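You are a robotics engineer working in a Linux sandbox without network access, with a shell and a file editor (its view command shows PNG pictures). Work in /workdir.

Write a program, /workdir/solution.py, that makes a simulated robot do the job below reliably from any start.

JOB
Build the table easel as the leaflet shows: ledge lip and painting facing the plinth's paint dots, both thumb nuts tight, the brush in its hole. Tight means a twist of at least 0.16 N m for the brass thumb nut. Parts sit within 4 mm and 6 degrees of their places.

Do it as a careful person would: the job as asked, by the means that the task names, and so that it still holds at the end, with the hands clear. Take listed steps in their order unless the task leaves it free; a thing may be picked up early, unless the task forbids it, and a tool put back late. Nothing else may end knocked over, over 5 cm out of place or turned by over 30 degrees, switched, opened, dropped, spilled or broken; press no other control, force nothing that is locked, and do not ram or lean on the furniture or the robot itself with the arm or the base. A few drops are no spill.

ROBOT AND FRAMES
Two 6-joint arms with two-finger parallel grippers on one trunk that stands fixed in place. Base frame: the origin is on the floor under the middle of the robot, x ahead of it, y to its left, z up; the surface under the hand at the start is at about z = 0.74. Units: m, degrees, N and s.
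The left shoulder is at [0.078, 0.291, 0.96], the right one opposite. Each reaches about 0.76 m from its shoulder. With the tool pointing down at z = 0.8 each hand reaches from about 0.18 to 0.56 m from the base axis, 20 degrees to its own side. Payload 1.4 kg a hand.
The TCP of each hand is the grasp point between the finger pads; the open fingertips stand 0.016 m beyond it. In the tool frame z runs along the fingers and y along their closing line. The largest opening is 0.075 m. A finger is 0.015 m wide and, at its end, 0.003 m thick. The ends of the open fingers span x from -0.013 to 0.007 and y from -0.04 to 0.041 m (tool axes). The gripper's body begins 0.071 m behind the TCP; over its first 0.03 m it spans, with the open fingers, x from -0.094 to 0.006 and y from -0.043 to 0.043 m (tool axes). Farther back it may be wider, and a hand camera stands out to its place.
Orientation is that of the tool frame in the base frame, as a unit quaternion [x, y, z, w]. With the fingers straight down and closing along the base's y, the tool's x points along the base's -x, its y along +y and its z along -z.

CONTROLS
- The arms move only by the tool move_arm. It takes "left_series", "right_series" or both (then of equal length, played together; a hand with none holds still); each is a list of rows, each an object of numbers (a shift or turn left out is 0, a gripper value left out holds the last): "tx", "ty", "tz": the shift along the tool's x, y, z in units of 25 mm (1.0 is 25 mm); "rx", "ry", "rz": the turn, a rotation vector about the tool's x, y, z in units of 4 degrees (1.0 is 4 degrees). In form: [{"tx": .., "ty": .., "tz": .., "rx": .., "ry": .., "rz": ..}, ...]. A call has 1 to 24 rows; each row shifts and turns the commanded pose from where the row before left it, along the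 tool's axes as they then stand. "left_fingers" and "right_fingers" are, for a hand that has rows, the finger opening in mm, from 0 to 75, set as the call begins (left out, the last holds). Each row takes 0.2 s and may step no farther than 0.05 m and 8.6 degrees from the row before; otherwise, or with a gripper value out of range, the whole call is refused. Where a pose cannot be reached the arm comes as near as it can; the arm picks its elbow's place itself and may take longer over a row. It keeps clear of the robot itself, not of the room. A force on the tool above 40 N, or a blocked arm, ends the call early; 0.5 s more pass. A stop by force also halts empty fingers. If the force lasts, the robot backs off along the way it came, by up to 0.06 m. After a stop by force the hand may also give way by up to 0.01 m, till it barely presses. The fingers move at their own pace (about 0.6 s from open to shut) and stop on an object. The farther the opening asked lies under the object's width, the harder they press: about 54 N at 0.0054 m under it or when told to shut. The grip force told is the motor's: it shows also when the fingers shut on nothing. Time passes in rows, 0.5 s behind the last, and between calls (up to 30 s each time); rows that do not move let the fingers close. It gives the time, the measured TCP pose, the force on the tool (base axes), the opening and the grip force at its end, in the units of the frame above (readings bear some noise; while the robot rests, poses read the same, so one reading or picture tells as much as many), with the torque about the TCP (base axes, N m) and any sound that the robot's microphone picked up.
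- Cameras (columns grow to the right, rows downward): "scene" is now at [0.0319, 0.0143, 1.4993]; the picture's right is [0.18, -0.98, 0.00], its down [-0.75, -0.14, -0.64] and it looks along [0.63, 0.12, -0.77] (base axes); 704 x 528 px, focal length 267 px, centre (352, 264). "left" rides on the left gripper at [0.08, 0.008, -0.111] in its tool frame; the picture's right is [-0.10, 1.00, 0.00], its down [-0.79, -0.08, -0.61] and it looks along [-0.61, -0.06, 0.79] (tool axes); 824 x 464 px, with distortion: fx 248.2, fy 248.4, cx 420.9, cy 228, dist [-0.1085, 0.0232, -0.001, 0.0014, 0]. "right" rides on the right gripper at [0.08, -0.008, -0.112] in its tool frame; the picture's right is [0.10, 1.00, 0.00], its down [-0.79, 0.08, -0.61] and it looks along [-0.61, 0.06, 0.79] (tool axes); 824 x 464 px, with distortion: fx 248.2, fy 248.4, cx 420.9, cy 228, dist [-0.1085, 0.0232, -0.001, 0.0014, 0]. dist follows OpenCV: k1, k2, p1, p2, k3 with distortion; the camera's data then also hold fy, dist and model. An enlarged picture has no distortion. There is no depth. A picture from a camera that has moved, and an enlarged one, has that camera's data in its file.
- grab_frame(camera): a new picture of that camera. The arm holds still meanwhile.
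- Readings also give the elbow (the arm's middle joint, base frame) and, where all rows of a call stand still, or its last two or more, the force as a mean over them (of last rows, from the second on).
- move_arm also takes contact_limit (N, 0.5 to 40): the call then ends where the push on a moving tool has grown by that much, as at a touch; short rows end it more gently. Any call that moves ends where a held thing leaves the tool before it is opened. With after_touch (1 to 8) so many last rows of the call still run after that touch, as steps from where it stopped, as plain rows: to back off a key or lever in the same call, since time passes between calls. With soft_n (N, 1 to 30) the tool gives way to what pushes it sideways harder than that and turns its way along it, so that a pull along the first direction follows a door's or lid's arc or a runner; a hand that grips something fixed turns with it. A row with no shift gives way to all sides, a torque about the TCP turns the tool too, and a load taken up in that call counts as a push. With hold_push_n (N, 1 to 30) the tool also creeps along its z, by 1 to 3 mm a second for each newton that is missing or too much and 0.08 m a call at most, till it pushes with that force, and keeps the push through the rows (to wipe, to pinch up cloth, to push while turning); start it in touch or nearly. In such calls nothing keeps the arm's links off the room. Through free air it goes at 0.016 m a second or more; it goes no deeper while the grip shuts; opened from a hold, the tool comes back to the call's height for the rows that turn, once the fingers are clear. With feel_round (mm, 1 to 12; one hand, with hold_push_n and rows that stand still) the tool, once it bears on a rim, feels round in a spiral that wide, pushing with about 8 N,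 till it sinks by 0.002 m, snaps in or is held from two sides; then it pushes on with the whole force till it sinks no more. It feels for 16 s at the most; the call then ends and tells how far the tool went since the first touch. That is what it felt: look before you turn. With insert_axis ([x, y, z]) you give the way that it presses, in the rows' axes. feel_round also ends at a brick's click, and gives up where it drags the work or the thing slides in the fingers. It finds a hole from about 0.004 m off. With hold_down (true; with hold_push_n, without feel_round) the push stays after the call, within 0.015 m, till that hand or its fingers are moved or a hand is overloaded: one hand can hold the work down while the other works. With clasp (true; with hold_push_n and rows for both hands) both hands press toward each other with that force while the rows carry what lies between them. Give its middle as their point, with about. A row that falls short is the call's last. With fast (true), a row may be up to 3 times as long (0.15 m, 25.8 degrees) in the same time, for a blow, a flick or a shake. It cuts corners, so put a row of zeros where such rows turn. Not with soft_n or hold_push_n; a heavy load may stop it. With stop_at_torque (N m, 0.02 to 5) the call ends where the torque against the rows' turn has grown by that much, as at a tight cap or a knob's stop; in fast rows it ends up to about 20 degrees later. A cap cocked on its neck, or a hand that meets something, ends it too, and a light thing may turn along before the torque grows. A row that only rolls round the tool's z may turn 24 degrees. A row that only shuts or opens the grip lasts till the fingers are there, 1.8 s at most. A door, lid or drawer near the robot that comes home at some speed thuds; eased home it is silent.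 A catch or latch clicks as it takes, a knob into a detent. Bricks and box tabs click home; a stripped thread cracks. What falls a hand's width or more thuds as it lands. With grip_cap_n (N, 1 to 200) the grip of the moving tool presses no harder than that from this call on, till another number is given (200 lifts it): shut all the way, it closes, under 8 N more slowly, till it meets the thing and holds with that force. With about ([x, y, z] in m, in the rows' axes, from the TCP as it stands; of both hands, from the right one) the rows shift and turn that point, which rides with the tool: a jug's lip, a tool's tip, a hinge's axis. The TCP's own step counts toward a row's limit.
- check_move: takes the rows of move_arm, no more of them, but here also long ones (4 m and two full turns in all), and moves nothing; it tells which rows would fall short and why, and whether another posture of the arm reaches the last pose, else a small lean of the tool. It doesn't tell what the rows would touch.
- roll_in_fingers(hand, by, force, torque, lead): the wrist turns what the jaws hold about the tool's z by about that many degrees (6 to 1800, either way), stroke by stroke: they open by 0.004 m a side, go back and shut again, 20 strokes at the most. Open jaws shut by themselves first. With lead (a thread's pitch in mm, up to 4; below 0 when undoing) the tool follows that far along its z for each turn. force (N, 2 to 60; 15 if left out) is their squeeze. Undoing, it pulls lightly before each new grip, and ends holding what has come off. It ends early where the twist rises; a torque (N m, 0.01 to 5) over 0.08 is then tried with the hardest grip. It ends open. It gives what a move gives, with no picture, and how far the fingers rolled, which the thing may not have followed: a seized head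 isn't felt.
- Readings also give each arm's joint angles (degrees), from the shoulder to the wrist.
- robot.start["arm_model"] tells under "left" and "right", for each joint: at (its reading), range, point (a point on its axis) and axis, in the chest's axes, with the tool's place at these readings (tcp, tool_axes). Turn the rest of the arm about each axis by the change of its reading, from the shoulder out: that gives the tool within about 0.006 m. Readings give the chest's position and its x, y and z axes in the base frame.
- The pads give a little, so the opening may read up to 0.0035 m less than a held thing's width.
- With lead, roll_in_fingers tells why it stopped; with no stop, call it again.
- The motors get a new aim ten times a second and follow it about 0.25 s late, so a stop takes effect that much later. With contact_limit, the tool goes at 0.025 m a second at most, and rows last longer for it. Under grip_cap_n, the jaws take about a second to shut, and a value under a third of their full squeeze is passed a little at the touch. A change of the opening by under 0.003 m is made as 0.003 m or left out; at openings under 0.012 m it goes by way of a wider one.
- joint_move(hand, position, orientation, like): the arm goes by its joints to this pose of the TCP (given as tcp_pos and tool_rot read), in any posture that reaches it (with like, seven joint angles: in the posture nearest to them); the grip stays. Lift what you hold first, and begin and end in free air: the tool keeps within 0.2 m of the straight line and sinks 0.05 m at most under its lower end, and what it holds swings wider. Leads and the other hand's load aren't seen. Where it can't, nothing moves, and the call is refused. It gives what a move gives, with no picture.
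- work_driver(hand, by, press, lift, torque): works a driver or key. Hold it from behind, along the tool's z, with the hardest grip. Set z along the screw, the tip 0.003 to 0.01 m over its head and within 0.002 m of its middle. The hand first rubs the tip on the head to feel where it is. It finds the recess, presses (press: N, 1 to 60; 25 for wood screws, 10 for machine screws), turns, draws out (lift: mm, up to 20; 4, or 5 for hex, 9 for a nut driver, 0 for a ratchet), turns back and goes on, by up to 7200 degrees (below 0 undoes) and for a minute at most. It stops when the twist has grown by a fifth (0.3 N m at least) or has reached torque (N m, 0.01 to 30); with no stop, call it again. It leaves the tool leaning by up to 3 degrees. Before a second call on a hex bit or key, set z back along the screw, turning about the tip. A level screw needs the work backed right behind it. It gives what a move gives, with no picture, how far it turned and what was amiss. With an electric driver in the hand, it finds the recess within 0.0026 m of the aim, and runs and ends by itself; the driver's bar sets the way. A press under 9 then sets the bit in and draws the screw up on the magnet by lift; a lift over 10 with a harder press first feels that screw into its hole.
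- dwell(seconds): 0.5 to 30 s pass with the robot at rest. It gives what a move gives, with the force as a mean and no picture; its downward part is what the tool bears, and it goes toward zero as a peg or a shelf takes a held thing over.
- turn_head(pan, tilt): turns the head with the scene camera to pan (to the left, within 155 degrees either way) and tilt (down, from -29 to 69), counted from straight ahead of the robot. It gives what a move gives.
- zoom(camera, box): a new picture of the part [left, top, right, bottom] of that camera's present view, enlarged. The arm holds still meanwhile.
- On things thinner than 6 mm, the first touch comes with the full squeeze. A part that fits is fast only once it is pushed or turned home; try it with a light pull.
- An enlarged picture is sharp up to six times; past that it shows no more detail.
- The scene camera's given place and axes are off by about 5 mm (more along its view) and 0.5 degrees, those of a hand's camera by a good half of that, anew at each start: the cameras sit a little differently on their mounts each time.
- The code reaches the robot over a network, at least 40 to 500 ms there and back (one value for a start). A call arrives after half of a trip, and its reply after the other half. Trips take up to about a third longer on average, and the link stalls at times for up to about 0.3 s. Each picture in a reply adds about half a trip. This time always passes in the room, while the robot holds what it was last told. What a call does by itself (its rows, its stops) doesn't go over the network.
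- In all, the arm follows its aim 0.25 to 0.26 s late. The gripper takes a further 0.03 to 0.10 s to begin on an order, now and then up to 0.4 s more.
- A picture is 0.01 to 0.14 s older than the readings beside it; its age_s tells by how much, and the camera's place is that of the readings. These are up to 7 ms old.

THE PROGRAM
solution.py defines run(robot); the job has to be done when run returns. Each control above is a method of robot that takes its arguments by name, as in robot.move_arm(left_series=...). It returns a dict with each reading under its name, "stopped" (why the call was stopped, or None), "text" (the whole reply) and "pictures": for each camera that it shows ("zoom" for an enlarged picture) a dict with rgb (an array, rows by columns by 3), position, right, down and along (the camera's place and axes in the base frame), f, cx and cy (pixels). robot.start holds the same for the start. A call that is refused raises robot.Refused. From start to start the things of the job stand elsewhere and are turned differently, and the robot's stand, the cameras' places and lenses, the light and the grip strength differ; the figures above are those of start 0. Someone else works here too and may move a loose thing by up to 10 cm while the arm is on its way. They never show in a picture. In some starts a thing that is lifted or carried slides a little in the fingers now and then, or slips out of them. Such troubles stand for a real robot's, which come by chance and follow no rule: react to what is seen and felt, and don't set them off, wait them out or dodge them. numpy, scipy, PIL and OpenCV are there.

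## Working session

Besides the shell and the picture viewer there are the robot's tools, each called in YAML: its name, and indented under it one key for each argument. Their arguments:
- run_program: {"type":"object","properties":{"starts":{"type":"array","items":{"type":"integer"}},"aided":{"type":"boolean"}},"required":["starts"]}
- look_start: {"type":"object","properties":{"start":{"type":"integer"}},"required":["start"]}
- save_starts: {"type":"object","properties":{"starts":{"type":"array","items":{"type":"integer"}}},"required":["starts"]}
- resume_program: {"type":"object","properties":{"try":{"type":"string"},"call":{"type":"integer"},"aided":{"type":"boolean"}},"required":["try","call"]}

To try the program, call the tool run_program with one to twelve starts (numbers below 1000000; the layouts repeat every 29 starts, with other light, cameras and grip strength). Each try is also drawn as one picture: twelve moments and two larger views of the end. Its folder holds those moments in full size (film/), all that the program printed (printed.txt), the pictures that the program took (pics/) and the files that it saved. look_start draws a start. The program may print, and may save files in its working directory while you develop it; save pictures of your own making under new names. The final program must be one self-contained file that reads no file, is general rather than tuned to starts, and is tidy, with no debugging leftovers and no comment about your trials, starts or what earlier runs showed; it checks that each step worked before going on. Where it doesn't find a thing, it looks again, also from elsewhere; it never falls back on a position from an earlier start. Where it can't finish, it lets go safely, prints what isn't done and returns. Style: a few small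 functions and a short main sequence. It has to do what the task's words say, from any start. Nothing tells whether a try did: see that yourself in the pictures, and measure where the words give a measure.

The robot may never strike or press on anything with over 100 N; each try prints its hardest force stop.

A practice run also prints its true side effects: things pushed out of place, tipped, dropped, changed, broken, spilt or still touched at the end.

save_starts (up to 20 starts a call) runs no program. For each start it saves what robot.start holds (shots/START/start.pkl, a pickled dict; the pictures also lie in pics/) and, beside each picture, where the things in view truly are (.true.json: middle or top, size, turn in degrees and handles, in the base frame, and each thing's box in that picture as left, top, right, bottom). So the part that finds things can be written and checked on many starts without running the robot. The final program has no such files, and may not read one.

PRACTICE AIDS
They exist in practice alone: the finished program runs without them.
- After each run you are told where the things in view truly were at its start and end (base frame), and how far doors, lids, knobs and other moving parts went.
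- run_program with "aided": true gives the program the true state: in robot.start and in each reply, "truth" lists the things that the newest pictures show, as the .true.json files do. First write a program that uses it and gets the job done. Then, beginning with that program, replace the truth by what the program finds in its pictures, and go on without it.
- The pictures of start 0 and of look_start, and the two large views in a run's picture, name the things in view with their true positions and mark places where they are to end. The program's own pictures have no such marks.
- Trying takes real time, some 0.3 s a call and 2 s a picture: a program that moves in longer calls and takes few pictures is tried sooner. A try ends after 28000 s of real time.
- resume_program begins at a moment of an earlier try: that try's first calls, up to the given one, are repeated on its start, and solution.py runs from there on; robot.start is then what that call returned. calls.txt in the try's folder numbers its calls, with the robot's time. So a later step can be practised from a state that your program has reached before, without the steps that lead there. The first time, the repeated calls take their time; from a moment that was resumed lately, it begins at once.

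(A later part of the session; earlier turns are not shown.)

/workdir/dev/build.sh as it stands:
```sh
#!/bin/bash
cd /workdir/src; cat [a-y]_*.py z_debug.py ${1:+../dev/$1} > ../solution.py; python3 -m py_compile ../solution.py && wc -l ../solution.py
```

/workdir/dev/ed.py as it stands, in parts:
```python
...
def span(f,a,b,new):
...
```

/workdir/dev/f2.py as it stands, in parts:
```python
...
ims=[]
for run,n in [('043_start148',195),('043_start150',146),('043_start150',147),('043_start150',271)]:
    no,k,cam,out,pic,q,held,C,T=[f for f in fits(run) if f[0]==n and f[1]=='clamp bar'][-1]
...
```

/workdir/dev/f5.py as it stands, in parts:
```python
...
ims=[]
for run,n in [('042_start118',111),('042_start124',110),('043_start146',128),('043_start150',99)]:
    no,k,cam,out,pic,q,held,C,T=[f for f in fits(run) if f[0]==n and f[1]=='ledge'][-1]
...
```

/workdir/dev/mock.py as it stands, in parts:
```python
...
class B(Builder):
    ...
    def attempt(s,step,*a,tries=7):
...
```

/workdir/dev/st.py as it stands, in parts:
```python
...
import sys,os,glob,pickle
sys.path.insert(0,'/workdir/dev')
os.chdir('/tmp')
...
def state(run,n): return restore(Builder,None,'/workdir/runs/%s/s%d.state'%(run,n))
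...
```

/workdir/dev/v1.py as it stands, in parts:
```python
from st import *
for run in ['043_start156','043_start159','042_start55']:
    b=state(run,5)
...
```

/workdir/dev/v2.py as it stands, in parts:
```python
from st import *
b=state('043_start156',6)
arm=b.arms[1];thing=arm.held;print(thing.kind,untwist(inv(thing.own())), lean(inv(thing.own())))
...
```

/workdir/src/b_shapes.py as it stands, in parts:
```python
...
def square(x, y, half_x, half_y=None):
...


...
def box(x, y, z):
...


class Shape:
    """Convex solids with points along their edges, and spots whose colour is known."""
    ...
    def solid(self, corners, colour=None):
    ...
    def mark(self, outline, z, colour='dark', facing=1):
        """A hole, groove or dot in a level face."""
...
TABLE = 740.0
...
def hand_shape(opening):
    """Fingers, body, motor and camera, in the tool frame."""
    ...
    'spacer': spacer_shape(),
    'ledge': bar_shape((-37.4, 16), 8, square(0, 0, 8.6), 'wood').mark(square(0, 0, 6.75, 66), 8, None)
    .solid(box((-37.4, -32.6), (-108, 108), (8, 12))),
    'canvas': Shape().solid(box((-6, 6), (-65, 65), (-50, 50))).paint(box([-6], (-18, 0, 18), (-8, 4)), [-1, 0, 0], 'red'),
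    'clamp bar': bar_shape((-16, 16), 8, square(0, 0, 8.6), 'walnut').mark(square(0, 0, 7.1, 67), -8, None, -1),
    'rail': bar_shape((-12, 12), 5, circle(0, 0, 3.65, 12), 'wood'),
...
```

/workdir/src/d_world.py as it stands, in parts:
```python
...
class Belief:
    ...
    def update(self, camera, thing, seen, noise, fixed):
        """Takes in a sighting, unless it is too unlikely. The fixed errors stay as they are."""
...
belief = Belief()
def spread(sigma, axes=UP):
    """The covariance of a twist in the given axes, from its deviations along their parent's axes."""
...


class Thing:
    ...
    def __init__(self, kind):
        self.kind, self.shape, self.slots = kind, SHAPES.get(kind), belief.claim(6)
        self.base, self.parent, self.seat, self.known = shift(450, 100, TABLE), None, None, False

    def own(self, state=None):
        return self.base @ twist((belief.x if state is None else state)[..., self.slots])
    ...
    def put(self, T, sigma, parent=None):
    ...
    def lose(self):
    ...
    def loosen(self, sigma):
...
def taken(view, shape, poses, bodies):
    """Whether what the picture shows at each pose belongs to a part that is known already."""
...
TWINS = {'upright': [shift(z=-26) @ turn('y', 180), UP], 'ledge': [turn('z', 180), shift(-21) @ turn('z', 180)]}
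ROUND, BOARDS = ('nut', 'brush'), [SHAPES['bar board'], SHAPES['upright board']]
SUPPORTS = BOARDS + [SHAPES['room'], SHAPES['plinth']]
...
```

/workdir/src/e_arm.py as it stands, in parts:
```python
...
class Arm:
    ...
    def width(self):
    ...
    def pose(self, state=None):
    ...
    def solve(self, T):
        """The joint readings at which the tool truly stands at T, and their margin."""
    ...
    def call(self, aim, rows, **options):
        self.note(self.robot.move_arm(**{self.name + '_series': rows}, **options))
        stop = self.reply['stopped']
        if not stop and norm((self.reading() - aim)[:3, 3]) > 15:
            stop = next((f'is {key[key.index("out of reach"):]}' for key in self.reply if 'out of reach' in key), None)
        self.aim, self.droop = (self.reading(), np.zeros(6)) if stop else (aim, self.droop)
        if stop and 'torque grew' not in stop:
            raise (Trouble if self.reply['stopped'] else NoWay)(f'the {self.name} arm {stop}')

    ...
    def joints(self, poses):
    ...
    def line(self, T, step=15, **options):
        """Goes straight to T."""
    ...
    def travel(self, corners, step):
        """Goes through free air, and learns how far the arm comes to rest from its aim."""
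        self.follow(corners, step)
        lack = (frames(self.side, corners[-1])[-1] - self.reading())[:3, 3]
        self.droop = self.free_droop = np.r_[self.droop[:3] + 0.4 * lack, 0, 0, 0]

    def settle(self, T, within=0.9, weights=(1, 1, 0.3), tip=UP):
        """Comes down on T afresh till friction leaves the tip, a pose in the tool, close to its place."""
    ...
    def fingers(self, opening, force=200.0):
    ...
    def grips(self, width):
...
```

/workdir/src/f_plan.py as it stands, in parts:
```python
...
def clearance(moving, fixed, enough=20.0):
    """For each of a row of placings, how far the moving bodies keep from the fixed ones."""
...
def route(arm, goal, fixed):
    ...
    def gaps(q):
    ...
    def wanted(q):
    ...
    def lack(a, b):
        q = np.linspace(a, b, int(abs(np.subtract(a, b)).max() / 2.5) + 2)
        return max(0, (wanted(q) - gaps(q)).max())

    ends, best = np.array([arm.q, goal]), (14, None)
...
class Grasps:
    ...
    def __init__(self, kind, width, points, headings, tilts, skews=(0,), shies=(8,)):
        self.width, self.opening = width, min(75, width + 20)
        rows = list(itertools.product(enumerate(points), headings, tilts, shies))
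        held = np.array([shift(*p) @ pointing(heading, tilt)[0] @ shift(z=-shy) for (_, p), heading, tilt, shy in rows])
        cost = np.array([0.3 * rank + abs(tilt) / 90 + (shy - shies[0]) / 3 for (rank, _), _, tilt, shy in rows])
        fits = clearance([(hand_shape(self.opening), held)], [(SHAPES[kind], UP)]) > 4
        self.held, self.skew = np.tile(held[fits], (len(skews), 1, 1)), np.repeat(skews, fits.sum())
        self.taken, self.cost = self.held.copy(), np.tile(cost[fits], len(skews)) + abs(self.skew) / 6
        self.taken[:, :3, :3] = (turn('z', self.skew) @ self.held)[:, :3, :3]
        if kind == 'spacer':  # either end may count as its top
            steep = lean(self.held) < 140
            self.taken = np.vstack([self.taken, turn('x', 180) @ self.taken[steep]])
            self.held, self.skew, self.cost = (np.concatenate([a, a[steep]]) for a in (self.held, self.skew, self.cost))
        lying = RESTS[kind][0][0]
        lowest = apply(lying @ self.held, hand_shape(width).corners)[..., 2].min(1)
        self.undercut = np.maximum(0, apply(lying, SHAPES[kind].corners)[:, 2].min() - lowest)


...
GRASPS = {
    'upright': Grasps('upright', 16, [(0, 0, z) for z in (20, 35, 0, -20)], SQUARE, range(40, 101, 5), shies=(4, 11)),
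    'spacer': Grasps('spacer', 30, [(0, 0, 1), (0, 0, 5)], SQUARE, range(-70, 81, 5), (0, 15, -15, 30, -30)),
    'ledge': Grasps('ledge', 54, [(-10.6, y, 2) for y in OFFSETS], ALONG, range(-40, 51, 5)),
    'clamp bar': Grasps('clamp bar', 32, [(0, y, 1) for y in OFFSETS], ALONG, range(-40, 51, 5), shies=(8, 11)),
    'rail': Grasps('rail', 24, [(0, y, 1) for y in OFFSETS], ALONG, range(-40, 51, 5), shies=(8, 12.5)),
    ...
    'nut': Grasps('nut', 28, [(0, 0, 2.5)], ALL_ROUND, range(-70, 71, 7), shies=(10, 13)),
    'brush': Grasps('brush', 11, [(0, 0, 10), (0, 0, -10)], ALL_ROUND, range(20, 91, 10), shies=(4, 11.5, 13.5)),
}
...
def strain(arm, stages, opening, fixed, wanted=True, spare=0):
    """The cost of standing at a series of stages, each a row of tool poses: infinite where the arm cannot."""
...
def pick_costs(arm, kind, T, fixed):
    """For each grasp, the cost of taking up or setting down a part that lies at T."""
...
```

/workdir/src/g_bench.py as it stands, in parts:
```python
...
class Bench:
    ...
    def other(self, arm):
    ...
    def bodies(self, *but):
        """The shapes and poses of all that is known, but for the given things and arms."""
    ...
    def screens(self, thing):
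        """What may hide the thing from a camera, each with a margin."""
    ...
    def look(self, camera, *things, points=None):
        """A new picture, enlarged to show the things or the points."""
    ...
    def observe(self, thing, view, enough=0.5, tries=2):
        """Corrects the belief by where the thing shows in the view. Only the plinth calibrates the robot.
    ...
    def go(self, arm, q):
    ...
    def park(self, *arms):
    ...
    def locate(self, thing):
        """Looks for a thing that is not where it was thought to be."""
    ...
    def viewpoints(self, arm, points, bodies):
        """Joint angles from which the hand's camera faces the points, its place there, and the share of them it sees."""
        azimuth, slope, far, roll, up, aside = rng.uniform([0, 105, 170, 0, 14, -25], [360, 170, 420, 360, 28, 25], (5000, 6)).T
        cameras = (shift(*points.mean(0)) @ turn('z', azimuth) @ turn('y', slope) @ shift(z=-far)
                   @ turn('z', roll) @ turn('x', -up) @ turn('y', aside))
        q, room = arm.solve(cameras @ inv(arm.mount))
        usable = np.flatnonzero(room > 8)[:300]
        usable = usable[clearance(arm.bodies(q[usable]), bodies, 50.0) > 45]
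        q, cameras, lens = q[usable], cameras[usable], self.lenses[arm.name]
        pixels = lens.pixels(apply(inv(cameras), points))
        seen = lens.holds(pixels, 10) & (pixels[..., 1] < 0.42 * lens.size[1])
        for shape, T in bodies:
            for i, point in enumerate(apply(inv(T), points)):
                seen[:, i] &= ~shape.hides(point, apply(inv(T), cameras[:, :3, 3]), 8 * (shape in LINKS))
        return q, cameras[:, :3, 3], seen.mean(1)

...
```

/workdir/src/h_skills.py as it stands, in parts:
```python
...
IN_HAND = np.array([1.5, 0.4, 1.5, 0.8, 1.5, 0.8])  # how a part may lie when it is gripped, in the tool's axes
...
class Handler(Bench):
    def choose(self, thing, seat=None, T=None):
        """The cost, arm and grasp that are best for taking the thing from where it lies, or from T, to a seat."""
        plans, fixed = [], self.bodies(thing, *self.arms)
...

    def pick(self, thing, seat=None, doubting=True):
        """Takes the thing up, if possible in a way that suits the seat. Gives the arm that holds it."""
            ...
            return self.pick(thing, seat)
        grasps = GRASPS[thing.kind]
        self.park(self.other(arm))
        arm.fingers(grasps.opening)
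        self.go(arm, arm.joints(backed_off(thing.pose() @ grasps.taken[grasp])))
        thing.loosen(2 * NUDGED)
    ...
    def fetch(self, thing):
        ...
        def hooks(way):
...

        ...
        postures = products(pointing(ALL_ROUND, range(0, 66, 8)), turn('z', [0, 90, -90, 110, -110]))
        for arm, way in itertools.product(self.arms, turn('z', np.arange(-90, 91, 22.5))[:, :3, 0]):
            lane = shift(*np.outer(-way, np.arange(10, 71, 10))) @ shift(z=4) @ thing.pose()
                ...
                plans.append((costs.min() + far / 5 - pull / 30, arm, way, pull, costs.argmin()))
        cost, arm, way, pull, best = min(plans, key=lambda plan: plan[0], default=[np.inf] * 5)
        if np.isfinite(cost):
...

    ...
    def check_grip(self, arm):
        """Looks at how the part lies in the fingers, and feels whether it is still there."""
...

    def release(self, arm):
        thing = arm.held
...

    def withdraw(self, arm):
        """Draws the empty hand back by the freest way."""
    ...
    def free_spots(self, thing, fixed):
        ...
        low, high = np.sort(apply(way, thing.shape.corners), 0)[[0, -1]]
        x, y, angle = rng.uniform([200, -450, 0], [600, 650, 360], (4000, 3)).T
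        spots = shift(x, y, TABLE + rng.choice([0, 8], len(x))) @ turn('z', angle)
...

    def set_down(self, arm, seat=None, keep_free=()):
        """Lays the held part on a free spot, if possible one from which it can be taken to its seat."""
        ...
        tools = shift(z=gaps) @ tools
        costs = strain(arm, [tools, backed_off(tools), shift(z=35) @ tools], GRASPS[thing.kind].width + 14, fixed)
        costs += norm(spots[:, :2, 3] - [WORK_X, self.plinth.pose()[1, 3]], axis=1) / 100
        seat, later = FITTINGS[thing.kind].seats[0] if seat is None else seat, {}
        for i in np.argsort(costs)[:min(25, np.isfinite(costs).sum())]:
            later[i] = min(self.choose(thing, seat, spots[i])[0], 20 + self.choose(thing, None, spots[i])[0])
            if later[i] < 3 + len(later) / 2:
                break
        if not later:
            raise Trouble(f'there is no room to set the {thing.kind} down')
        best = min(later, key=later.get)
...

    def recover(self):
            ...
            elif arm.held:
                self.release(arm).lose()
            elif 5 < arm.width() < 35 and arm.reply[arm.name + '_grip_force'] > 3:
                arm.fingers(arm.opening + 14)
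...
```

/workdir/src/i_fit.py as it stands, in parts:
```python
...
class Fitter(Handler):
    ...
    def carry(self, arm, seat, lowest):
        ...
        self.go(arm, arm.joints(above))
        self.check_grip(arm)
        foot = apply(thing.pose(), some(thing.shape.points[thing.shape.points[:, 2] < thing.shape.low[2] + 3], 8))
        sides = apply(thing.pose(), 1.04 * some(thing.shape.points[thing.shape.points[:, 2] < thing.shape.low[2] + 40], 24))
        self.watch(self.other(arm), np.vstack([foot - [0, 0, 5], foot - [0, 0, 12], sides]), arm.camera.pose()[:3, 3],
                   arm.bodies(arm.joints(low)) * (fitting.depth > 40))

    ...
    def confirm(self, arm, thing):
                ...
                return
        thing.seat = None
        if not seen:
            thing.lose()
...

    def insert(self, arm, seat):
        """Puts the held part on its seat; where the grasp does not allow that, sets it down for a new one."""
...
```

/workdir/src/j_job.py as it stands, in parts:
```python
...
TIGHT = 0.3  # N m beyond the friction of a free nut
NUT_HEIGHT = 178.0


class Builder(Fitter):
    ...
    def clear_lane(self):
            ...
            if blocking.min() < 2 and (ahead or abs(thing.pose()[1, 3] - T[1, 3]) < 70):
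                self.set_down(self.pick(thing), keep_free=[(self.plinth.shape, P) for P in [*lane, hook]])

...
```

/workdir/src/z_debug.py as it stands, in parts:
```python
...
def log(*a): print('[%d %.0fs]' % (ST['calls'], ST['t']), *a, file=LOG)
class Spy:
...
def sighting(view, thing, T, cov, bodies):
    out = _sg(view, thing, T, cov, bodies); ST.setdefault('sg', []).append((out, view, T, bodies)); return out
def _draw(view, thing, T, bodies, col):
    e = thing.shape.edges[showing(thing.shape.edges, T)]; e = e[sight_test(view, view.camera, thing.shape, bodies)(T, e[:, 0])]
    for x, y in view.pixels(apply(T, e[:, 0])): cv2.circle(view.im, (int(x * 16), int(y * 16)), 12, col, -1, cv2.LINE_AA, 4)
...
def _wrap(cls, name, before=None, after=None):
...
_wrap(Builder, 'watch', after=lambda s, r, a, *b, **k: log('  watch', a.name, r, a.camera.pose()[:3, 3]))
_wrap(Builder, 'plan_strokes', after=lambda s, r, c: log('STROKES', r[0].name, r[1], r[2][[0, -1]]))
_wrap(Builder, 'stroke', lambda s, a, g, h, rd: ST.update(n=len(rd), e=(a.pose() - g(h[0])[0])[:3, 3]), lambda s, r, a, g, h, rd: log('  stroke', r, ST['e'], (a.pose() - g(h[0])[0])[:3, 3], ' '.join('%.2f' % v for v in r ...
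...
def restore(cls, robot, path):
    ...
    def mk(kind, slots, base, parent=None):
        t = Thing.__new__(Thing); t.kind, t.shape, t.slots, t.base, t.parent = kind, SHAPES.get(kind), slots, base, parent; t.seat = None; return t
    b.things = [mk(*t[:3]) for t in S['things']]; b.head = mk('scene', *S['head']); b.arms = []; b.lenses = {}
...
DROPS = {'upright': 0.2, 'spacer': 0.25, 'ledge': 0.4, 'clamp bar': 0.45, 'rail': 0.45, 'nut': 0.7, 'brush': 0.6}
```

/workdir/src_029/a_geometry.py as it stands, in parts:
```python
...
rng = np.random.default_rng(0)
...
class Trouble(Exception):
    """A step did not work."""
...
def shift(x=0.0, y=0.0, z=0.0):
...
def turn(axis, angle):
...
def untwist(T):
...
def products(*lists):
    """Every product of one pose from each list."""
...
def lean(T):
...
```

```bash
cd /workdir; cp -r src dev/src_043; python3 - <<'E'
import sys; sys.path.insert(0,'/workdir/dev'); from ed import *
sub('b_shapes.py',"mark(square(0, 0, 6.75, 66), 8, None)","mark(square(0, 0, 6.45, 65.7), 8, None)")
# things
sub('d_world.py',"""shift(450, 100, TABLE), None, None, False
""","""shift(450, 100, TABLE), None, None, False
        self.fallen, self.tried = False, {'left': 0, 'right': 0}  # tried: how often a hand has used each grasp
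""")
sub('d_world.py',"ROUND, BOARDS =","""OVERTURNED = {'nut': (shift(z=2) @ turn('x', 180), 0), 'clamp bar': (turn('x', 180), 0.06)}  # with a bonus on the score
ROUND, BOARDS =""")
# arm
sub('e_arm.py',"""            stop = next((f'is {key[key.index("out of reach"):]}' for key in self.reply if 'out of reach' in key), None)
""","""            stop = next((key for key in self.reply if 'out of reach' in key or 'leant' in key), None)
""")
sub('e_arm.py',"(f'the {self.name} arm {stop}')","(f'the {self.name} arm stopped: {stop}')")
sub('e_arm.py',"np.r_[self.droop[:3] + 0.4 * lack, 0, 0, 0]","np.r_[np.clip(self.droop[:3] + 0.4 * lack, -10, 10), 0, 0, 0]")
# route
sub('f_plan.py',"""        return max(0, (wanted(q) - gaps(q)).max())
""","""        want, gap = wanted(q), gaps(q)
        return np.inf if (gap < np.minimum(1, want - 3)).any() else max(0, (want - gap).max())
""")
sub('f_plan.py',"""        cost = np.array([0.3 * rank + abs(tilt) / 90 + (shy - shies[0]) / 3 for (rank, _), _, tilt, shy in rows])
""","""        cost = np.array([0.3 * rank + abs(tilt) / 90 + 4 * (tilt < -70) + (shy - shies[0]) / 3
                         for (rank, _), _, tilt, shy in rows])
""")
sub('f_plan.py',"SQUARE, range(40, 101, 5), shies=(4, 11)),","SQUARE, [-90, -75, *range(40, 101, 5)],\n                      shies=(4, 11, 13.5)),")
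sub('f_plan.py',"ALL_ROUND, range(20, 91, 10), shies","ALL_ROUND, [-80, *range(20, 91, 10)], shies")
# viewpoints
span('g_bench.py',"        azimuth, slope, far, roll","        cameras = (","""        azimuth, slope, far, roll, up, aside = rng.uniform([0, 105, 170, 0, 14, -25], [360, 170, 450, 360, 28, 25], (40000, 6)).T
""")
span('g_bench.py',"        usable = np.flatnonzero(room > 8)[:300]","        q, cameras, lens","""        usable = []
        for rows in np.array_split(np.flatnonzero(room > 8), 20):
            if len(usable) < 100:
                usable.extend(rows[clearance(arm.bodies(q[rows]), bodies, 50.0) > 45])
""")
# skills
span('h_skills.py',"    def choose(","            usable =",'''    def choose(self, thing, seat=None, T=None, coming=()):
        """The cost, arm and grasp that are best for taking the thing from where it lies, or from T, to a seat."""
        plans, fixed = [], self.bodies(thing, *self.arms)
        for arm in self.arms:
            costs = pick_costs(arm, thing.kind, thing.pose() if T is None else T, fixed + list(coming))
            costs += 2 * np.maximum(thing.tried[arm.name] - 1, 0)
''')
sub('h_skills.py',"""        grasps = GRASPS[thing.kind]
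        self.park(self.other(arm))
""","""        grasps = GRASPS[thing.kind]
        thing.tried[arm.name] += norm((grasps.taken - grasps.taken[grasp])[:, :3, :3], axis=(1, 2)) < 0.7
        self.park(self.other(arm))
""")
sub('h_skills.py',"""        self.check_grip(arm)
        if thing.kind == 'canvas'""","""        self.check_grip(arm)
        if thing.fallen and thing.kind in OVERTURNED:
            self.check_side(arm)
        if thing.kind == 'canvas'""")
sub('h_skills.py',"    def release(",'''    def check_side(self, arm):
        """Looks whether a part that has fallen was taken up lying on its back."""
        def score(T):
            doubt = spread([3, 3, 3, 5, 5, 3])
            return max(sighting(view, thing, inv(arm.camera.pose()) @ T, doubt, self.screens(thing))[0] for _ in range(3))

        thing, view, (flip, bonus) = arm.held, self.look(arm.camera, arm.held), OVERTURNED[arm.held.kind]
        if score(thing.pose() @ flip) + bonus > score(thing.pose()):
            thing.put(thing.pose() @ flip, [3, 3, 3, 5, 5, 3], arm)
            self.check_grip(arm)

    def release(''')
span('h_skills.py',"        for arm, way in itertools.product(self.arms, turn","        cost, arm, way, pull, best",'''        for way in turn('z', np.arange(0, 360, 22.5))[:, :3, 0]:
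            lane = shift(*np.outer(-way, np.arange(10, 71, 10))) @ thing.pose()
            pull = 10 * np.cumprod(clearance([(thing.shape, shift(z=4) @ lane)], fixed, 2.0) > 0).sum()
            if pull >= 30:
                tools, later = hooks(way), min(self.choose(thing, None, lane[pull // 10 - 1])[0], 30)
                for arm in self.arms:
                    costs = strain(arm, [shift(z=35) @ tools, tools, shift(*-pull * way) @ tools], 0, fixed,
                                   abs(postures[:, :3, 1] @ way) > 0.7 * abs(postures[:, :3, 0] @ way))
                    awkward = abs(norm((lane[0] - arm.shoulder)[:3, 3]) - 420) / 5
                    plans.append((costs.min() + later + awkward - pull / 30, arm, way, pull, costs.argmin()))
''')
sub('h_skills.py',"(4000, 3)).T","(8000, 3)).T")
sub('h_skills.py',"    def set_down(self, arm, seat=None, keep_free=()):",'''    def plan_meeting(self, giver):
        """A pose of the held part in free air at which both hands reach it, and the other hand's pose in the part."""
        thing, grasps, fixed = giver.held, GRASPS[giver.held.kind], self.bodies(giver.held, *self.arms)
        grip = inv(thing.own())
        apart = np.min([clearance([(hand_shape(opening), grasps.held)], [(hand_shape(grasps.width), grip)], 15.0)
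                        for opening in (grasps.width, grasps.opening)], 0)
        merit = np.where(apart > 5, apart / 10 - grasps.cost - grasps.undercut, -np.inf)
        held = grasps.held[np.argsort(-merit)[:min(24, np.isfinite(merit).sum())]]
        places = pose(rng.uniform([280, -150, 950], [480, 150, 1200], (4000, 3)), Rotation.random(4000, rng))
        places = places[(giver.solve(places @ grip)[1] > 12) & (clearance([(thing.shape, places)], fixed, 50.0) > 45)]
        costs = strain(giver, [places @ grip, places @ grip @ shift(z=-50)], grasps.opening, fixed, spare=6)
        places, tools = places[costs < 0.5], products(places[costs < 0.5], held)
        costs = strain(self.other(giver), [tools, tools @ shift(z=-60)], grasps.opening, fixed)
        for i in np.argsort(costs)[:min(40, np.isfinite(costs).sum())]:
            place, taker = places[i // len(held)], self.other(giver)
            links = giver.bodies(giver.joints(place @ grip))
            if clearance(taker.bodies(taker.joints(tools[[i]]))[:-1], links, 40.0)[0] > 30:
                return place, held[i % len(held)]
        raise Trouble(f'the {thing.kind} cannot change hands')

    def hand_over(self, giver):
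        """Passes the held part to the other hand, which takes it in a way that suits setting it down."""
        thing, taker, grasps = giver.held, self.other(giver), GRASPS[giver.held.kind]
        place, held = self.plan_meeting(giver)
        self.park(taker)
        taker.fingers(grasps.opening)
        self.go(giver, giver.joints(place @ inv(thing.own())))
        self.check_grip(giver)
        self.go(taker, taker.joints(thing.pose() @ held @ shift(z=-60)))
        for distance in (25, 0):
            thing.loosen(np.array([4, 4, 4, 2, 2, 2]))
            self.observe(thing, self.look(taker.camera, thing), tries=4)
            taker.line(thing.pose() @ held @ shift(z=-distance), 8)
        taker.settle(thing.pose() @ held, 2, [1, 1, 1])
        taker.fingers(0)
        if not taker.grips(grasps.width):
            taker.fingers(grasps.opening)
            self.withdraw(taker)
            raise Trouble(f'the {thing.kind} did not change hands')
        taker.held = self.release(giver).put(taker.pose() @ inv(held), 2 * IN_HAND, taker)
        self.withdraw(giver)
        self.check_grip(taker)
        return taker

    def set_down(self, arm, seat=None, keep_free=(), may_pass=True):''')
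sub('h_skills.py',"GRASPS[thing.kind].width + 14, fixed)\n        costs += norm","GRASPS[thing.kind].width + 14, fixed, gaps < 45)\n        costs += norm")
sub('h_skills.py',"""min(self.choose(thing, seat, spots[i])[0], 20 + self.choose(thing, None, spots[i])[0])""",
 """min(self.choose(thing, seat, spots[i], keep_free)[0], 20 + self.choose(thing, None, spots[i], keep_free)[0])""")
sub('h_skills.py',"""        if not later:
            raise""","""        if not later and may_pass:
            return self.set_down(self.hand_over(arm), seat, keep_free, False)
        if not later:
            raise""")
sub('h_skills.py',"""                self.release(arm).lose()
""","""                arm.held.fallen = True
                self.release(arm).lose()
""")
sub('i_fit.py',"        thing.seat = None\n        if not seen:","        thing.seat, thing.fallen = None, True\n        if not seen:")
sub('j_job.py',"keep_free=[(self.plinth.shape, P) for P in [*lane, hook]])","keep_free=[(EASEL, lane[0])] + [(self.plinth.shape, P) for P in [*lane, hook]])")
sub('j_job.py',"NUT_HEIGHT = 178.0\n","NUT_HEIGHT = 178.0\nEASEL = Shape(12).solid(box((0, 55), (-110, 110), (0, 190)))\n")
sub('z_debug.py',"t.seat = None; return t","t.seat = None; t.fallen = False; t.tried = {'left': 0, 'right': 0}; return t")
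E
cd dev; export OMP_NUM_THREADS=1 OPENBLAS_NUM_THREADS=1; cat > h1.py <<'E'
from st import *
for run,n,kind in [('043_start145',12,'nut'),('043_start159',12,'nut'),('043_start150',10,'clamp bar'),('043_start148',10,'clamp bar'),('043_start156',6,'upright')]:
    b=state(run,n)
    for rep in range(3):
      if kind=='upright': arm=b.arms[1]
      else:
        th=next(t for t in b.parts if t.kind==kind and t.seat is None)
        arm=b.arms[rep%2];G=GRASPS[kind];g=rng.choice(np.flatnonzero(G.undercut==0))
        for a in b.arms: a.held=None
        arm.held=th.put(arm.pose()@inv(G.held[g])@OVERTURNED[kind][0],np.ones(6),arm)
      t=time.process_time()
      try:
        P,H=b.plan_meeting(arm);print(run,kind,arm.name,P[:3,3],'giver z',(P@inv(arm.held.own()))[:3,2]*10,'taker z',(P@H)[:3,2]*10,'tilt',180-lean(H),H[:3,3],arm.joints(P@inv(arm.held.own())),b.other(arm).joints(P@H),'%.1fs'%(time.process_time()-t))
      except Trouble as e: print(run,kind,e)
E
python3 h1.py
```

```text
043_start145 nut the nut cannot change hands
043_start145 nut the nut cannot change hands
043_start145 nut the nut cannot change hands
043_start159 nut the nut cannot change hands
043_start159 nut the nut cannot change hands
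043_start159 nut the nut cannot change hands
043_start150 clamp bar the clamp bar cannot change hands
043_start150 clamp bar the clamp bar cannot change hands
043_start150 clamp bar the clamp bar cannot change hands
043_start148 clamp bar the clamp bar cannot change hands
043_start148 clamp bar the clamp bar cannot change hands
043_start148 clamp bar the clamp bar cannot change hands
043_start156 upright the upright cannot change hands
043_start156 upright the upright cannot change hands
043_start156 upright the upright cannot change hands
```

```bash
cd /workdir/dev; export OMP_NUM_THREADS=1 OPENBLAS_NUM_THREADS=1; cat > h2.py <<'E'
from st import *
for run,n,kind in [('043_start145',12,'nut'),('043_start150',10,'clamp bar')]:
    self=b=state(run,n)
    thing=th=next(t for t in b.parts if t.kind==kind and t.seat is None)
    giver=arm=b.arms[0];grasps=G=GRASPS[kind];g=rng.choice(np.flatnonzero(G.undercut==0))
    arm.held=th.put(arm.pose()@inv(G.held[g])@OVERTURNED[kind][0],np.ones(6),arm)
    fixed=self.bodies(giver.held,*self.arms);grip=inv(thing.own());print('grip tilt',lean(grip))
    apart = np.min([clearance([(hand_shape(opening), grasps.held)], [(hand_shape(grasps.width), grip)], 15.0) for opening in (grasps.width, grasps.opening)], 0)
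    print(len(apart),(apart>5).sum(),((apart>5)&(G.undercut==0)).sum())
    merit = np.where(apart > 5, apart / 10 - grasps.cost - grasps.undercut, -np.inf)
    held = grasps.held[np.argsort(-merit)[:min(24, np.isfinite(merit).sum())]]
    print('angle between',np.degrees(np.arccos(held[:,:3,2]@grip[:3,2])))
    places = pose(rng.uniform([280, -150, 950], [480, 150, 1200], (4000, 3)), Rotation.random(4000, rng))
    places = places[(giver.solve(places @ grip)[1] > 12)];print(len(places))
    places=places[(clearance([(thing.shape, places)], fixed, 50.0) > 45)];print(len(places))
    costs = strain(giver, [places @ grip, places @ grip @ shift(z=-50)], grasps.opening, fixed, spare=6);print((costs<.5).sum())
    print((places@grip)[costs<.5][:,:3,2].min(0)*10,(places@grip)[costs<.5][:,:3,2].max(0)*10)
    places, tools = places[costs < 0.5], products(places[costs < 0.5], held)
    r=b.arms[1].solve(tools)[1];print(len(tools),np.sort(r)[-10:])
E
python3 h2.py
```

```text
grip tilt 14.000000000000027
1008 34 34
angle between [166.0 166.0 164.4 164.4 164.4 164.4 160.3 160.3 154.9 154.9 149.0 149.0 142.6 142.6 166.0 166.0 164.4 164.4 164.4 164.4 160.3 160.3 160.3 160.3]
329
292
0Traceback (most recent call last):
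  File "/workdir/dev/h2.py", line 17, in <module>
    print((places@grip)[costs<.5][:,:3,2].min(0)*10,(places@grip)[costs<.5][:,:3,2].max(0)*10)
          ~~~~~~~~~~~~~~~~~~~~~~~~~~~~~~~~~~~^^^
    return umr_minimum(a, axis, None, out, keepdims, initial, where)
ValueError: zero-size array to reduction operation minimum which has no identity
```

```bash
cd /workdir/dev; export OMP_NUM_THREADS=1 OPENBLAS_NUM_THREADS=1; sed -i 's/, spare=6)/)/' h2.py ../src/h_skills.py; python3 h2.py; python3 h1.py
```

```text
grip tilt 14.000000000000027
1008 34 34
angle between [166.0 166.0 164.4 164.4 164.4 164.4 160.3 160.3 154.9 154.9 149.0 149.0 142.6 142.6 166.0 166.0 164.4 164.4 164.4 164.4 160.3 160.3 160.3 160.3]
329
292
247
[-4.4 -10.0 -8.6] [10.0 3.8 4.5]
5928 [29.9 29.9 29.9 29.9 29.9 29.9 29.9 29.9 29.9 29.9]
grip tilt 9.999999999999975
348 120 90
angle between [170.0 165.0 175.0 170.0 nan 165.0 175.0 nan 140.0 165.0 145.0 150.0 170.0 145.0 155.0 135.0 150.0 140.0 160.0 135.0 175.0 160.0 175.0 160.0]
363
239
211
[-2.4 -10.0 -9.1] [10.0 4.4 5.1]
5064 [30.0 30.0 30.0 30.0 30.0 30.0 30.0 30.0 30.0 30.0]
043_start145 nut left [330.3 51.1 1077.5] giver z [5.3 -8.5 -0.6] taker z [-1.5 8.8 -4.5] tilt 35.0 [-4.1 -4.1 10.7] [23.3 -28.4 145.7 -24.9 54.7 35.6] [28.5 20.5 85.1 44.9 32.6 67.5] 0.6s
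043_start145 nut right [303.5 -4.0 1056.0] giver z [-0.0 10.0 -0.7] taker z [1.7 -9.8 0.5] tilt 6.999999999999972 [-1.2 -0.3 12.4] [22.8 1.0 131.0 -29.9 23.6 43.7] [35.5 -19.3 154.4 -51.8 44.8 -35.4] 0.5s
043_start145 nut left [415.1 13.9 1098.8] giver z [4.0 -8.9 -2.0] taker z [-0.3 9.3 -3.7] tilt 35.0 [-2.9 -5.0 10.7] [22.1 -3.2 113.3 -6.4 46.5 19.8] [19.1 29.0 71.2 46.1 28.0 63.8] 0.5s
043_start159 nut left [393.1 145.2 1160.1] giver z [5.5 -7.6 -3.5] taker z [-1.5 9.8 1.4] tilt 6.999999999999972 [1.6 0.0 15.4] [11.9 -28.1 116.5 27.6 50.8 -99.2] [35.9 25.5 88.4 -44.4 28.3 35.8] 0.6s
043_start159 nut right [402.3 -30.2 1091.8] giver z [0.5 8.2 -5.7] taker z [1.3 -9.9 1.0] tilt 28.0 [-4.7 0.0 11.3] [18.0 19.8 72.2 59.5 40.2 40.3] [23.8 8.8 123.0 -53.4 31.9 21.4] 0.5s
043_start159 nut left [382.8 -10.5 1142.1] giver z [1.3 -9.8 -1.2] taker z [6.6 7.5 -0.1] tilt 6.999999999999972 [-0.3 -1.2 12.4] [19.7 5.0 107.7 -9.1 27.8 77.1] [37.4 -20.4 128.0 -18.4 78.6 7.7] 0.5s
043_start150 clamp bar left [374.9 -87.7 1132.8] giver z [-1.5 -9.9 -0.6] taker z [3.7 9.3 -0.8] tilt 5.0 [-0.0 -15.7 9.0] [34.6 0.9 110.3 -15.1 27.5 -65.0] [13.0 -22.8 133.8 -12.5 33.5 -63.1] 0.4s
043_start150 clamp bar right [381.0 6.6 1176.7] giver z [7.7 5.3 3.5] taker z [1.0 -9.8 -1.6] tilt 15.0 [-0.0 -12.9 8.7] [41.1 -7.4 144.1 -66.7 95.5 87.8] [19.1 9.6 87.7 13.2 27.6 51.0] 0.4s
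043_start150 clamp bar left [449.1 24.3 1011.1] giver z [1.5 -8.9 -4.2] taker z [2.2 9.7 0.7] tilt 35.0 [0.0 -34.6 7.6] [15.1 23.3 100.8 14.1 35.7 85.7] [24.8 14.8 134.5 -66.0 36.9 -36.7] 0.3s
043_start148 clamp bar the clamp bar cannot change hands
043_start148 clamp bar right [434.6 -57.2 1019.9] giver z [4.8 8.5 -2.0] taker z [-1.9 -9.3 -3.2] tilt 15.0 [-0.0 27.9 8.7] [23.1 -6.7 136.4 -27.1 54.8 -39.7] [22.8 44.7 74.6 30.8 21.2 88.5] 0.4s
043_start148 clamp bar left [422.1 -81.5 1024.2] giver z [4.2 -9.0 -0.7] taker z [2.5 9.7 -0.5] tilt 19.99999999999997 [0.0 -17.7 8.5] [29.1 27.0 117.1 -49.0 54.1 94.7] [14.0 -3.1 150.4 -53.8 29.7 -85.5] 0.4s
043_start156 upright right [471.2 -45.9 1002.4] giver z [9.3 2.9 -2.4] taker z [-0.1 -7.3 -6.8] tilt 95.0 [4.0 -0.0 -20.3] [32.9 -2.2 134.5 -29.2 106.4 56.0] [30.7 38.4 57.4 55.6 51.0 -76.4] 0.5s
043_start156 upright right [385.8 96.2 1183.7] giver z [6.9 6.2 -3.8] taker z [7.5 -6.6 0.8] tilt 85.0 [13.4 -0.0 -18.8] [55.7 10.7 65.0 35.2 103.8 -2.1] [27.1 -31.4 134.4 -18.7 76.0 -24.8] 0.5s
043_start156 upright right [379.9 -64.6 1124.3] giver z [8.4 1.4 -5.3] taker z [2.0 -9.8 0.4] tilt 90.0 [13.5 -0.0 -20.0] [48.7 -5.8 87.0 45.7 123.4 23.0] [34.8 1.4 122.0 -37.3 46.7 -15.0] 0.6s/workdir/dev/h2.py:12: RuntimeWarning: invalid value encountered in arccos
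  print('angle between',np.degrees(np.arccos(held[:,:3,2]@grip[:3,2])))
```

```bash
cd /workdir; cat dev/e4.py; python3 - <<'E'
import sys; sys.path.insert(0,'/workdir/dev'); from ed import *
span('h_skills.py',"        merit = np.where(apart > 5","        places = pose(","""        effort = np.where(apart > 5, grasps.cost + grasps.undercut - apart / 5, np.inf)
        best = np.argsort(effort)[:24]
""")
sub('h_skills.py',"(4000, 3)), Rotation.random(4000, rng))","(8000, 3)), Rotation.random(8000, rng))")
span('h_skills.py',"        costs = strain(giver, [places @ grip","        raise Trouble(f'the {thing.kind} cannot change","""        places = places[strain(giver, [places @ grip, places @ grip @ shift(z=-50)], grasps.opening, fixed) < 0.5]
        tools = products(places, grasps.held[best])
        costs = strain(taker, [tools, tools @ shift(z=-60)], grasps.opening, fixed) + np.tile(effort[best], len(places))
        for i in np.argsort(costs)[:min(100, np.isfinite(costs).sum())]:
            place, links = places[i // len(best)], taker.bodies(taker.joints(tools[[i]]))[:-1]
            if clearance(links, giver.bodies(giver.joints(place @ grip)), 40.0)[0] > 30:
                return place, inv(place) @ tools[i]
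""")
sub('h_skills.py',"def plan_meeting(self, giver):","def plan_meeting(self, giver, taker):")
sub('h_skills.py',"self.plan_meeting(giver)","self.plan_meeting(giver, taker)")
sub('z_debug.py',"_wrap(Builder, 'plan_strokes'","""_wrap(Builder, 'plan_meeting', after=lambda s, r, a, b: log('MEETING', a.name, r[0][:3, 3], (r[0] @ inv(a.held.own()))[:3, 2] * 10, (r[0] @ r[1])[:3, 2] * 10, r[1][:3, 3], inv(a.held.own())[:3, 3]))
_wrap(Builder, 'hand_over', after=lambda s, r, a: log('HANDED', r.held.kind, r.name, 'w %.1f' % r.width(), untwist(inv(r.held.own()))[:3], 180 - lean(inv(r.held.own()))))
_wrap(Builder, 'check_side', lambda s, a: ST.update(sg=[]), lambda s, r, a: log('SIDE', a.held.kind, 'tilt %d' % (180 - lean(inv(a.held.own())))))
_wrap(Builder, 'plan_strokes'""")
sub('z_debug.py',"ST.setdefault('sg', []).append((out, view, T, bodies)); return out","ST.setdefault('sg', []).append((out, view, T, bodies))\n    if sys._getframe(2).f_code.co_name == 'score': log('    side %.2f' % out[0])\n    return out")
E
sed -i 's/b.plan_meeting(arm)/b.plan_meeting(arm,b.other(arm))/' dev/h1.py; cd dev;  export OMP_NUM_THREADS=1 OPENBLAS_NUM_THREADS=1; python3 h1.py | cut -c1-150
cat > e9.py <<'E'
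def run(robot):
    robot = Spy(robot); job = Builder(robot); DROPS.clear()
    def turn_over(kind):
        thing = min((t for t in job.parts if t.kind == kind and t.known), key=lambda t: job.choose(t)[0])
        arm = job.pick(thing)
        thing.put(thing.pose() @ OVERTURNED[kind][0], IN_HAND, arm)
        _cg = job.check_grip; job.check_grip = lambda a: None
        _ob2 = job.observe
        def ob(t, view, *a, **k):
            if t is not thing: return _ob2(t, view, *a, **k)
            t.base = t.own() @ inv(OVERTURNED[kind][0]); belief.x[t.slots] = 0
            r = _ob2(t, view, *a, **k)
            t.base = t.own() @ OVERTURNED[kind][0]; belief.x[t.slots] = 0
            return r
        job.observe = ob; job.check_grip = _cg
        try: job.set_down(arm)
        finally: del job.observe, job.check_grip
        thing.fallen = True; ST['last thing'] = thing; log('FLIPPED on purpose')
    def right():
        thing = ST['last thing']
        if not thing.known: job.locate(thing)
        job.set_down(job.pick(thing)); log('RIGHTED')
        job.set_down(job.pick(thing))
    def pass_upright():
        thing = min((t for t in job.parts if t.kind == 'upright' and t.known), key=lambda t: job.choose(t)[0])
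        job.set_down(job.hand_over(job.pick(thing)))
    try:
        for step in [(job.survey,), (job.calibrate, job.arms[0]), (job.calibrate, job.arms[1]), (turn_over, 'nut'), (right,), (turn_over, 'clamp bar'), (right,), (pass_upright,), (job.clear_away,)]:
            try: job.attempt(*step, tries=3)
            except Trouble as e: print('failed', step[0].__name__, e)
    except TimeoutError: print('TIMEOUT')
    except Exception: log(traceback.format_exc()); print('EXC')
    print(len(ST.get('troubles', [])), 'troubles')
ST['limit'] = 900
E
./build.sh e9.py
```

```text
def run(robot): main(robot)
043_start145 nut left [367.7 91.6 1117.2] giver z [2.8 -9.5 1.0] taker z [-0.5 9.8 -1.7] tilt 1.2074182791366184e-06 [0.0 0.0 12.5] [12.5 -23.4 150.6 
043_start145 nut right [330.5 -70.5 1160.4] giver z [2.3 9.7 0.5] taker z [-1.8 -9.8 0.6] tilt 0.0 [-0.0 -0.0 12.5] [11.1 -15.6 127.8 -26.8 25.2 36.5]
043_start145 nut left [304.0 66.8 1085.8] giver z [2.4 -9.7 0.9] taker z [-1.5 9.9 -0.1] tilt 8.537736562175269e-07 [-0.0 -0.0 12.5] [11.5 -17.3 150.8
043_start159 nut left [310.5 59.5 1153.4] giver z [1.2 -9.8 -1.4] taker z [-1.2 9.8 1.4] tilt 0.0 [0.0 0.0 12.5] [13.6 -17.4 114.1 14.6 21.8 14.9] [37
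043_start159 nut right [423.6 -21.2 1181.0] giver z [0.6 9.1 -4.0] taker z [0.8 -9.8 2.1] tilt 8.537736562175269e-07 [0.0 -0.0 12.5] [15.4 17.5 71.0 5
043_start159 nut left [453.3 82.8 1143.2] giver z [2.3 -9.5 -1.9] taker z [4.9 8.7 0.4] tilt 13.999999999999972 [1.2 2.1 12.2] [4.5 11.9 97.3 11.6 20.
043_start150 clamp bar left [287.1 34.0 1197.1] giver z [1.8 -9.3 3.2] taker z [-1.4 9.1 -3.9] tilt 0.0 [0.0 30.0 9.0] [29.2 -30.2 144.3 -52.3 45.8 -9
043_start150 clamp bar right [280.2 -24.0 1185.8] giver z [-0.8 9.8 -1.9] taker z [0.8 -9.8 1.9] tilt 8.537736562175269e-07 [0.0 30.0 9.0] [23.1 -15.3
043_start150 clamp bar left [463.8 -56.1 1188.9] giver z [-1.6 -9.8 1.1] taker z [2.4 9.6 -1.5] tilt 5.000000000000057 [-0.0 0.7 9.0] [25.2 15.8 98.5 
043_start148 clamp bar left [307.7 47.6 1101.7] giver z [5.9 -8.1 -0.5] taker z [-0.2 10.0 0.3] tilt 8.537736562175269e-07 [-0.0 30.0 9.0] [24.5 -32.2
043_start148 clamp bar right [314.4 -2.7 993.7] giver z [0.2 10.0 -0.9] taker z [-1.6 -8.6 -4.8] tilt 0.0 [0.0 15.0 9.0] [24.1 -5.2 140.0 -34.7 27.0 3
043_start148 clamp bar left [287.6 -1.2 1157.6] giver z [-1.4 -9.9 0.9] taker z [0.5 9.9 -0.9] tilt 0.0 [0.0 15.0 9.0] [32.0 -23.6 145.0 -43.7 24.4 -8
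043_start156 upright right [347.1 85.0 1163.0] giver z [3.9 9.2 -0.8] taker z [6.1 -4.5 -6.6] tilt 100.0 [3.9 -0.0 -20.7] [38.5 -5.8 109.5 -10.8 63.2 
043_start156 upright right [369.5 -59.9 1053.4] giver z [9.7 1.7 1.6] taker z [1.0 -8.5 -5.2] tilt 100.0 [3.9 0.0 -20.7] [55.5 -15.7 159.2 -67.7 137.0
043_start156 upright right [356.6 27.2 977.5] giver z [8.1 2.5 -5.4] taker z [0.7 -9.9 -1.2] tilt 100.0 [3.9 0.0 -20.7] [57.6 -0.5 115.8 12.6 124.4 47
2086 ../solution.py
```

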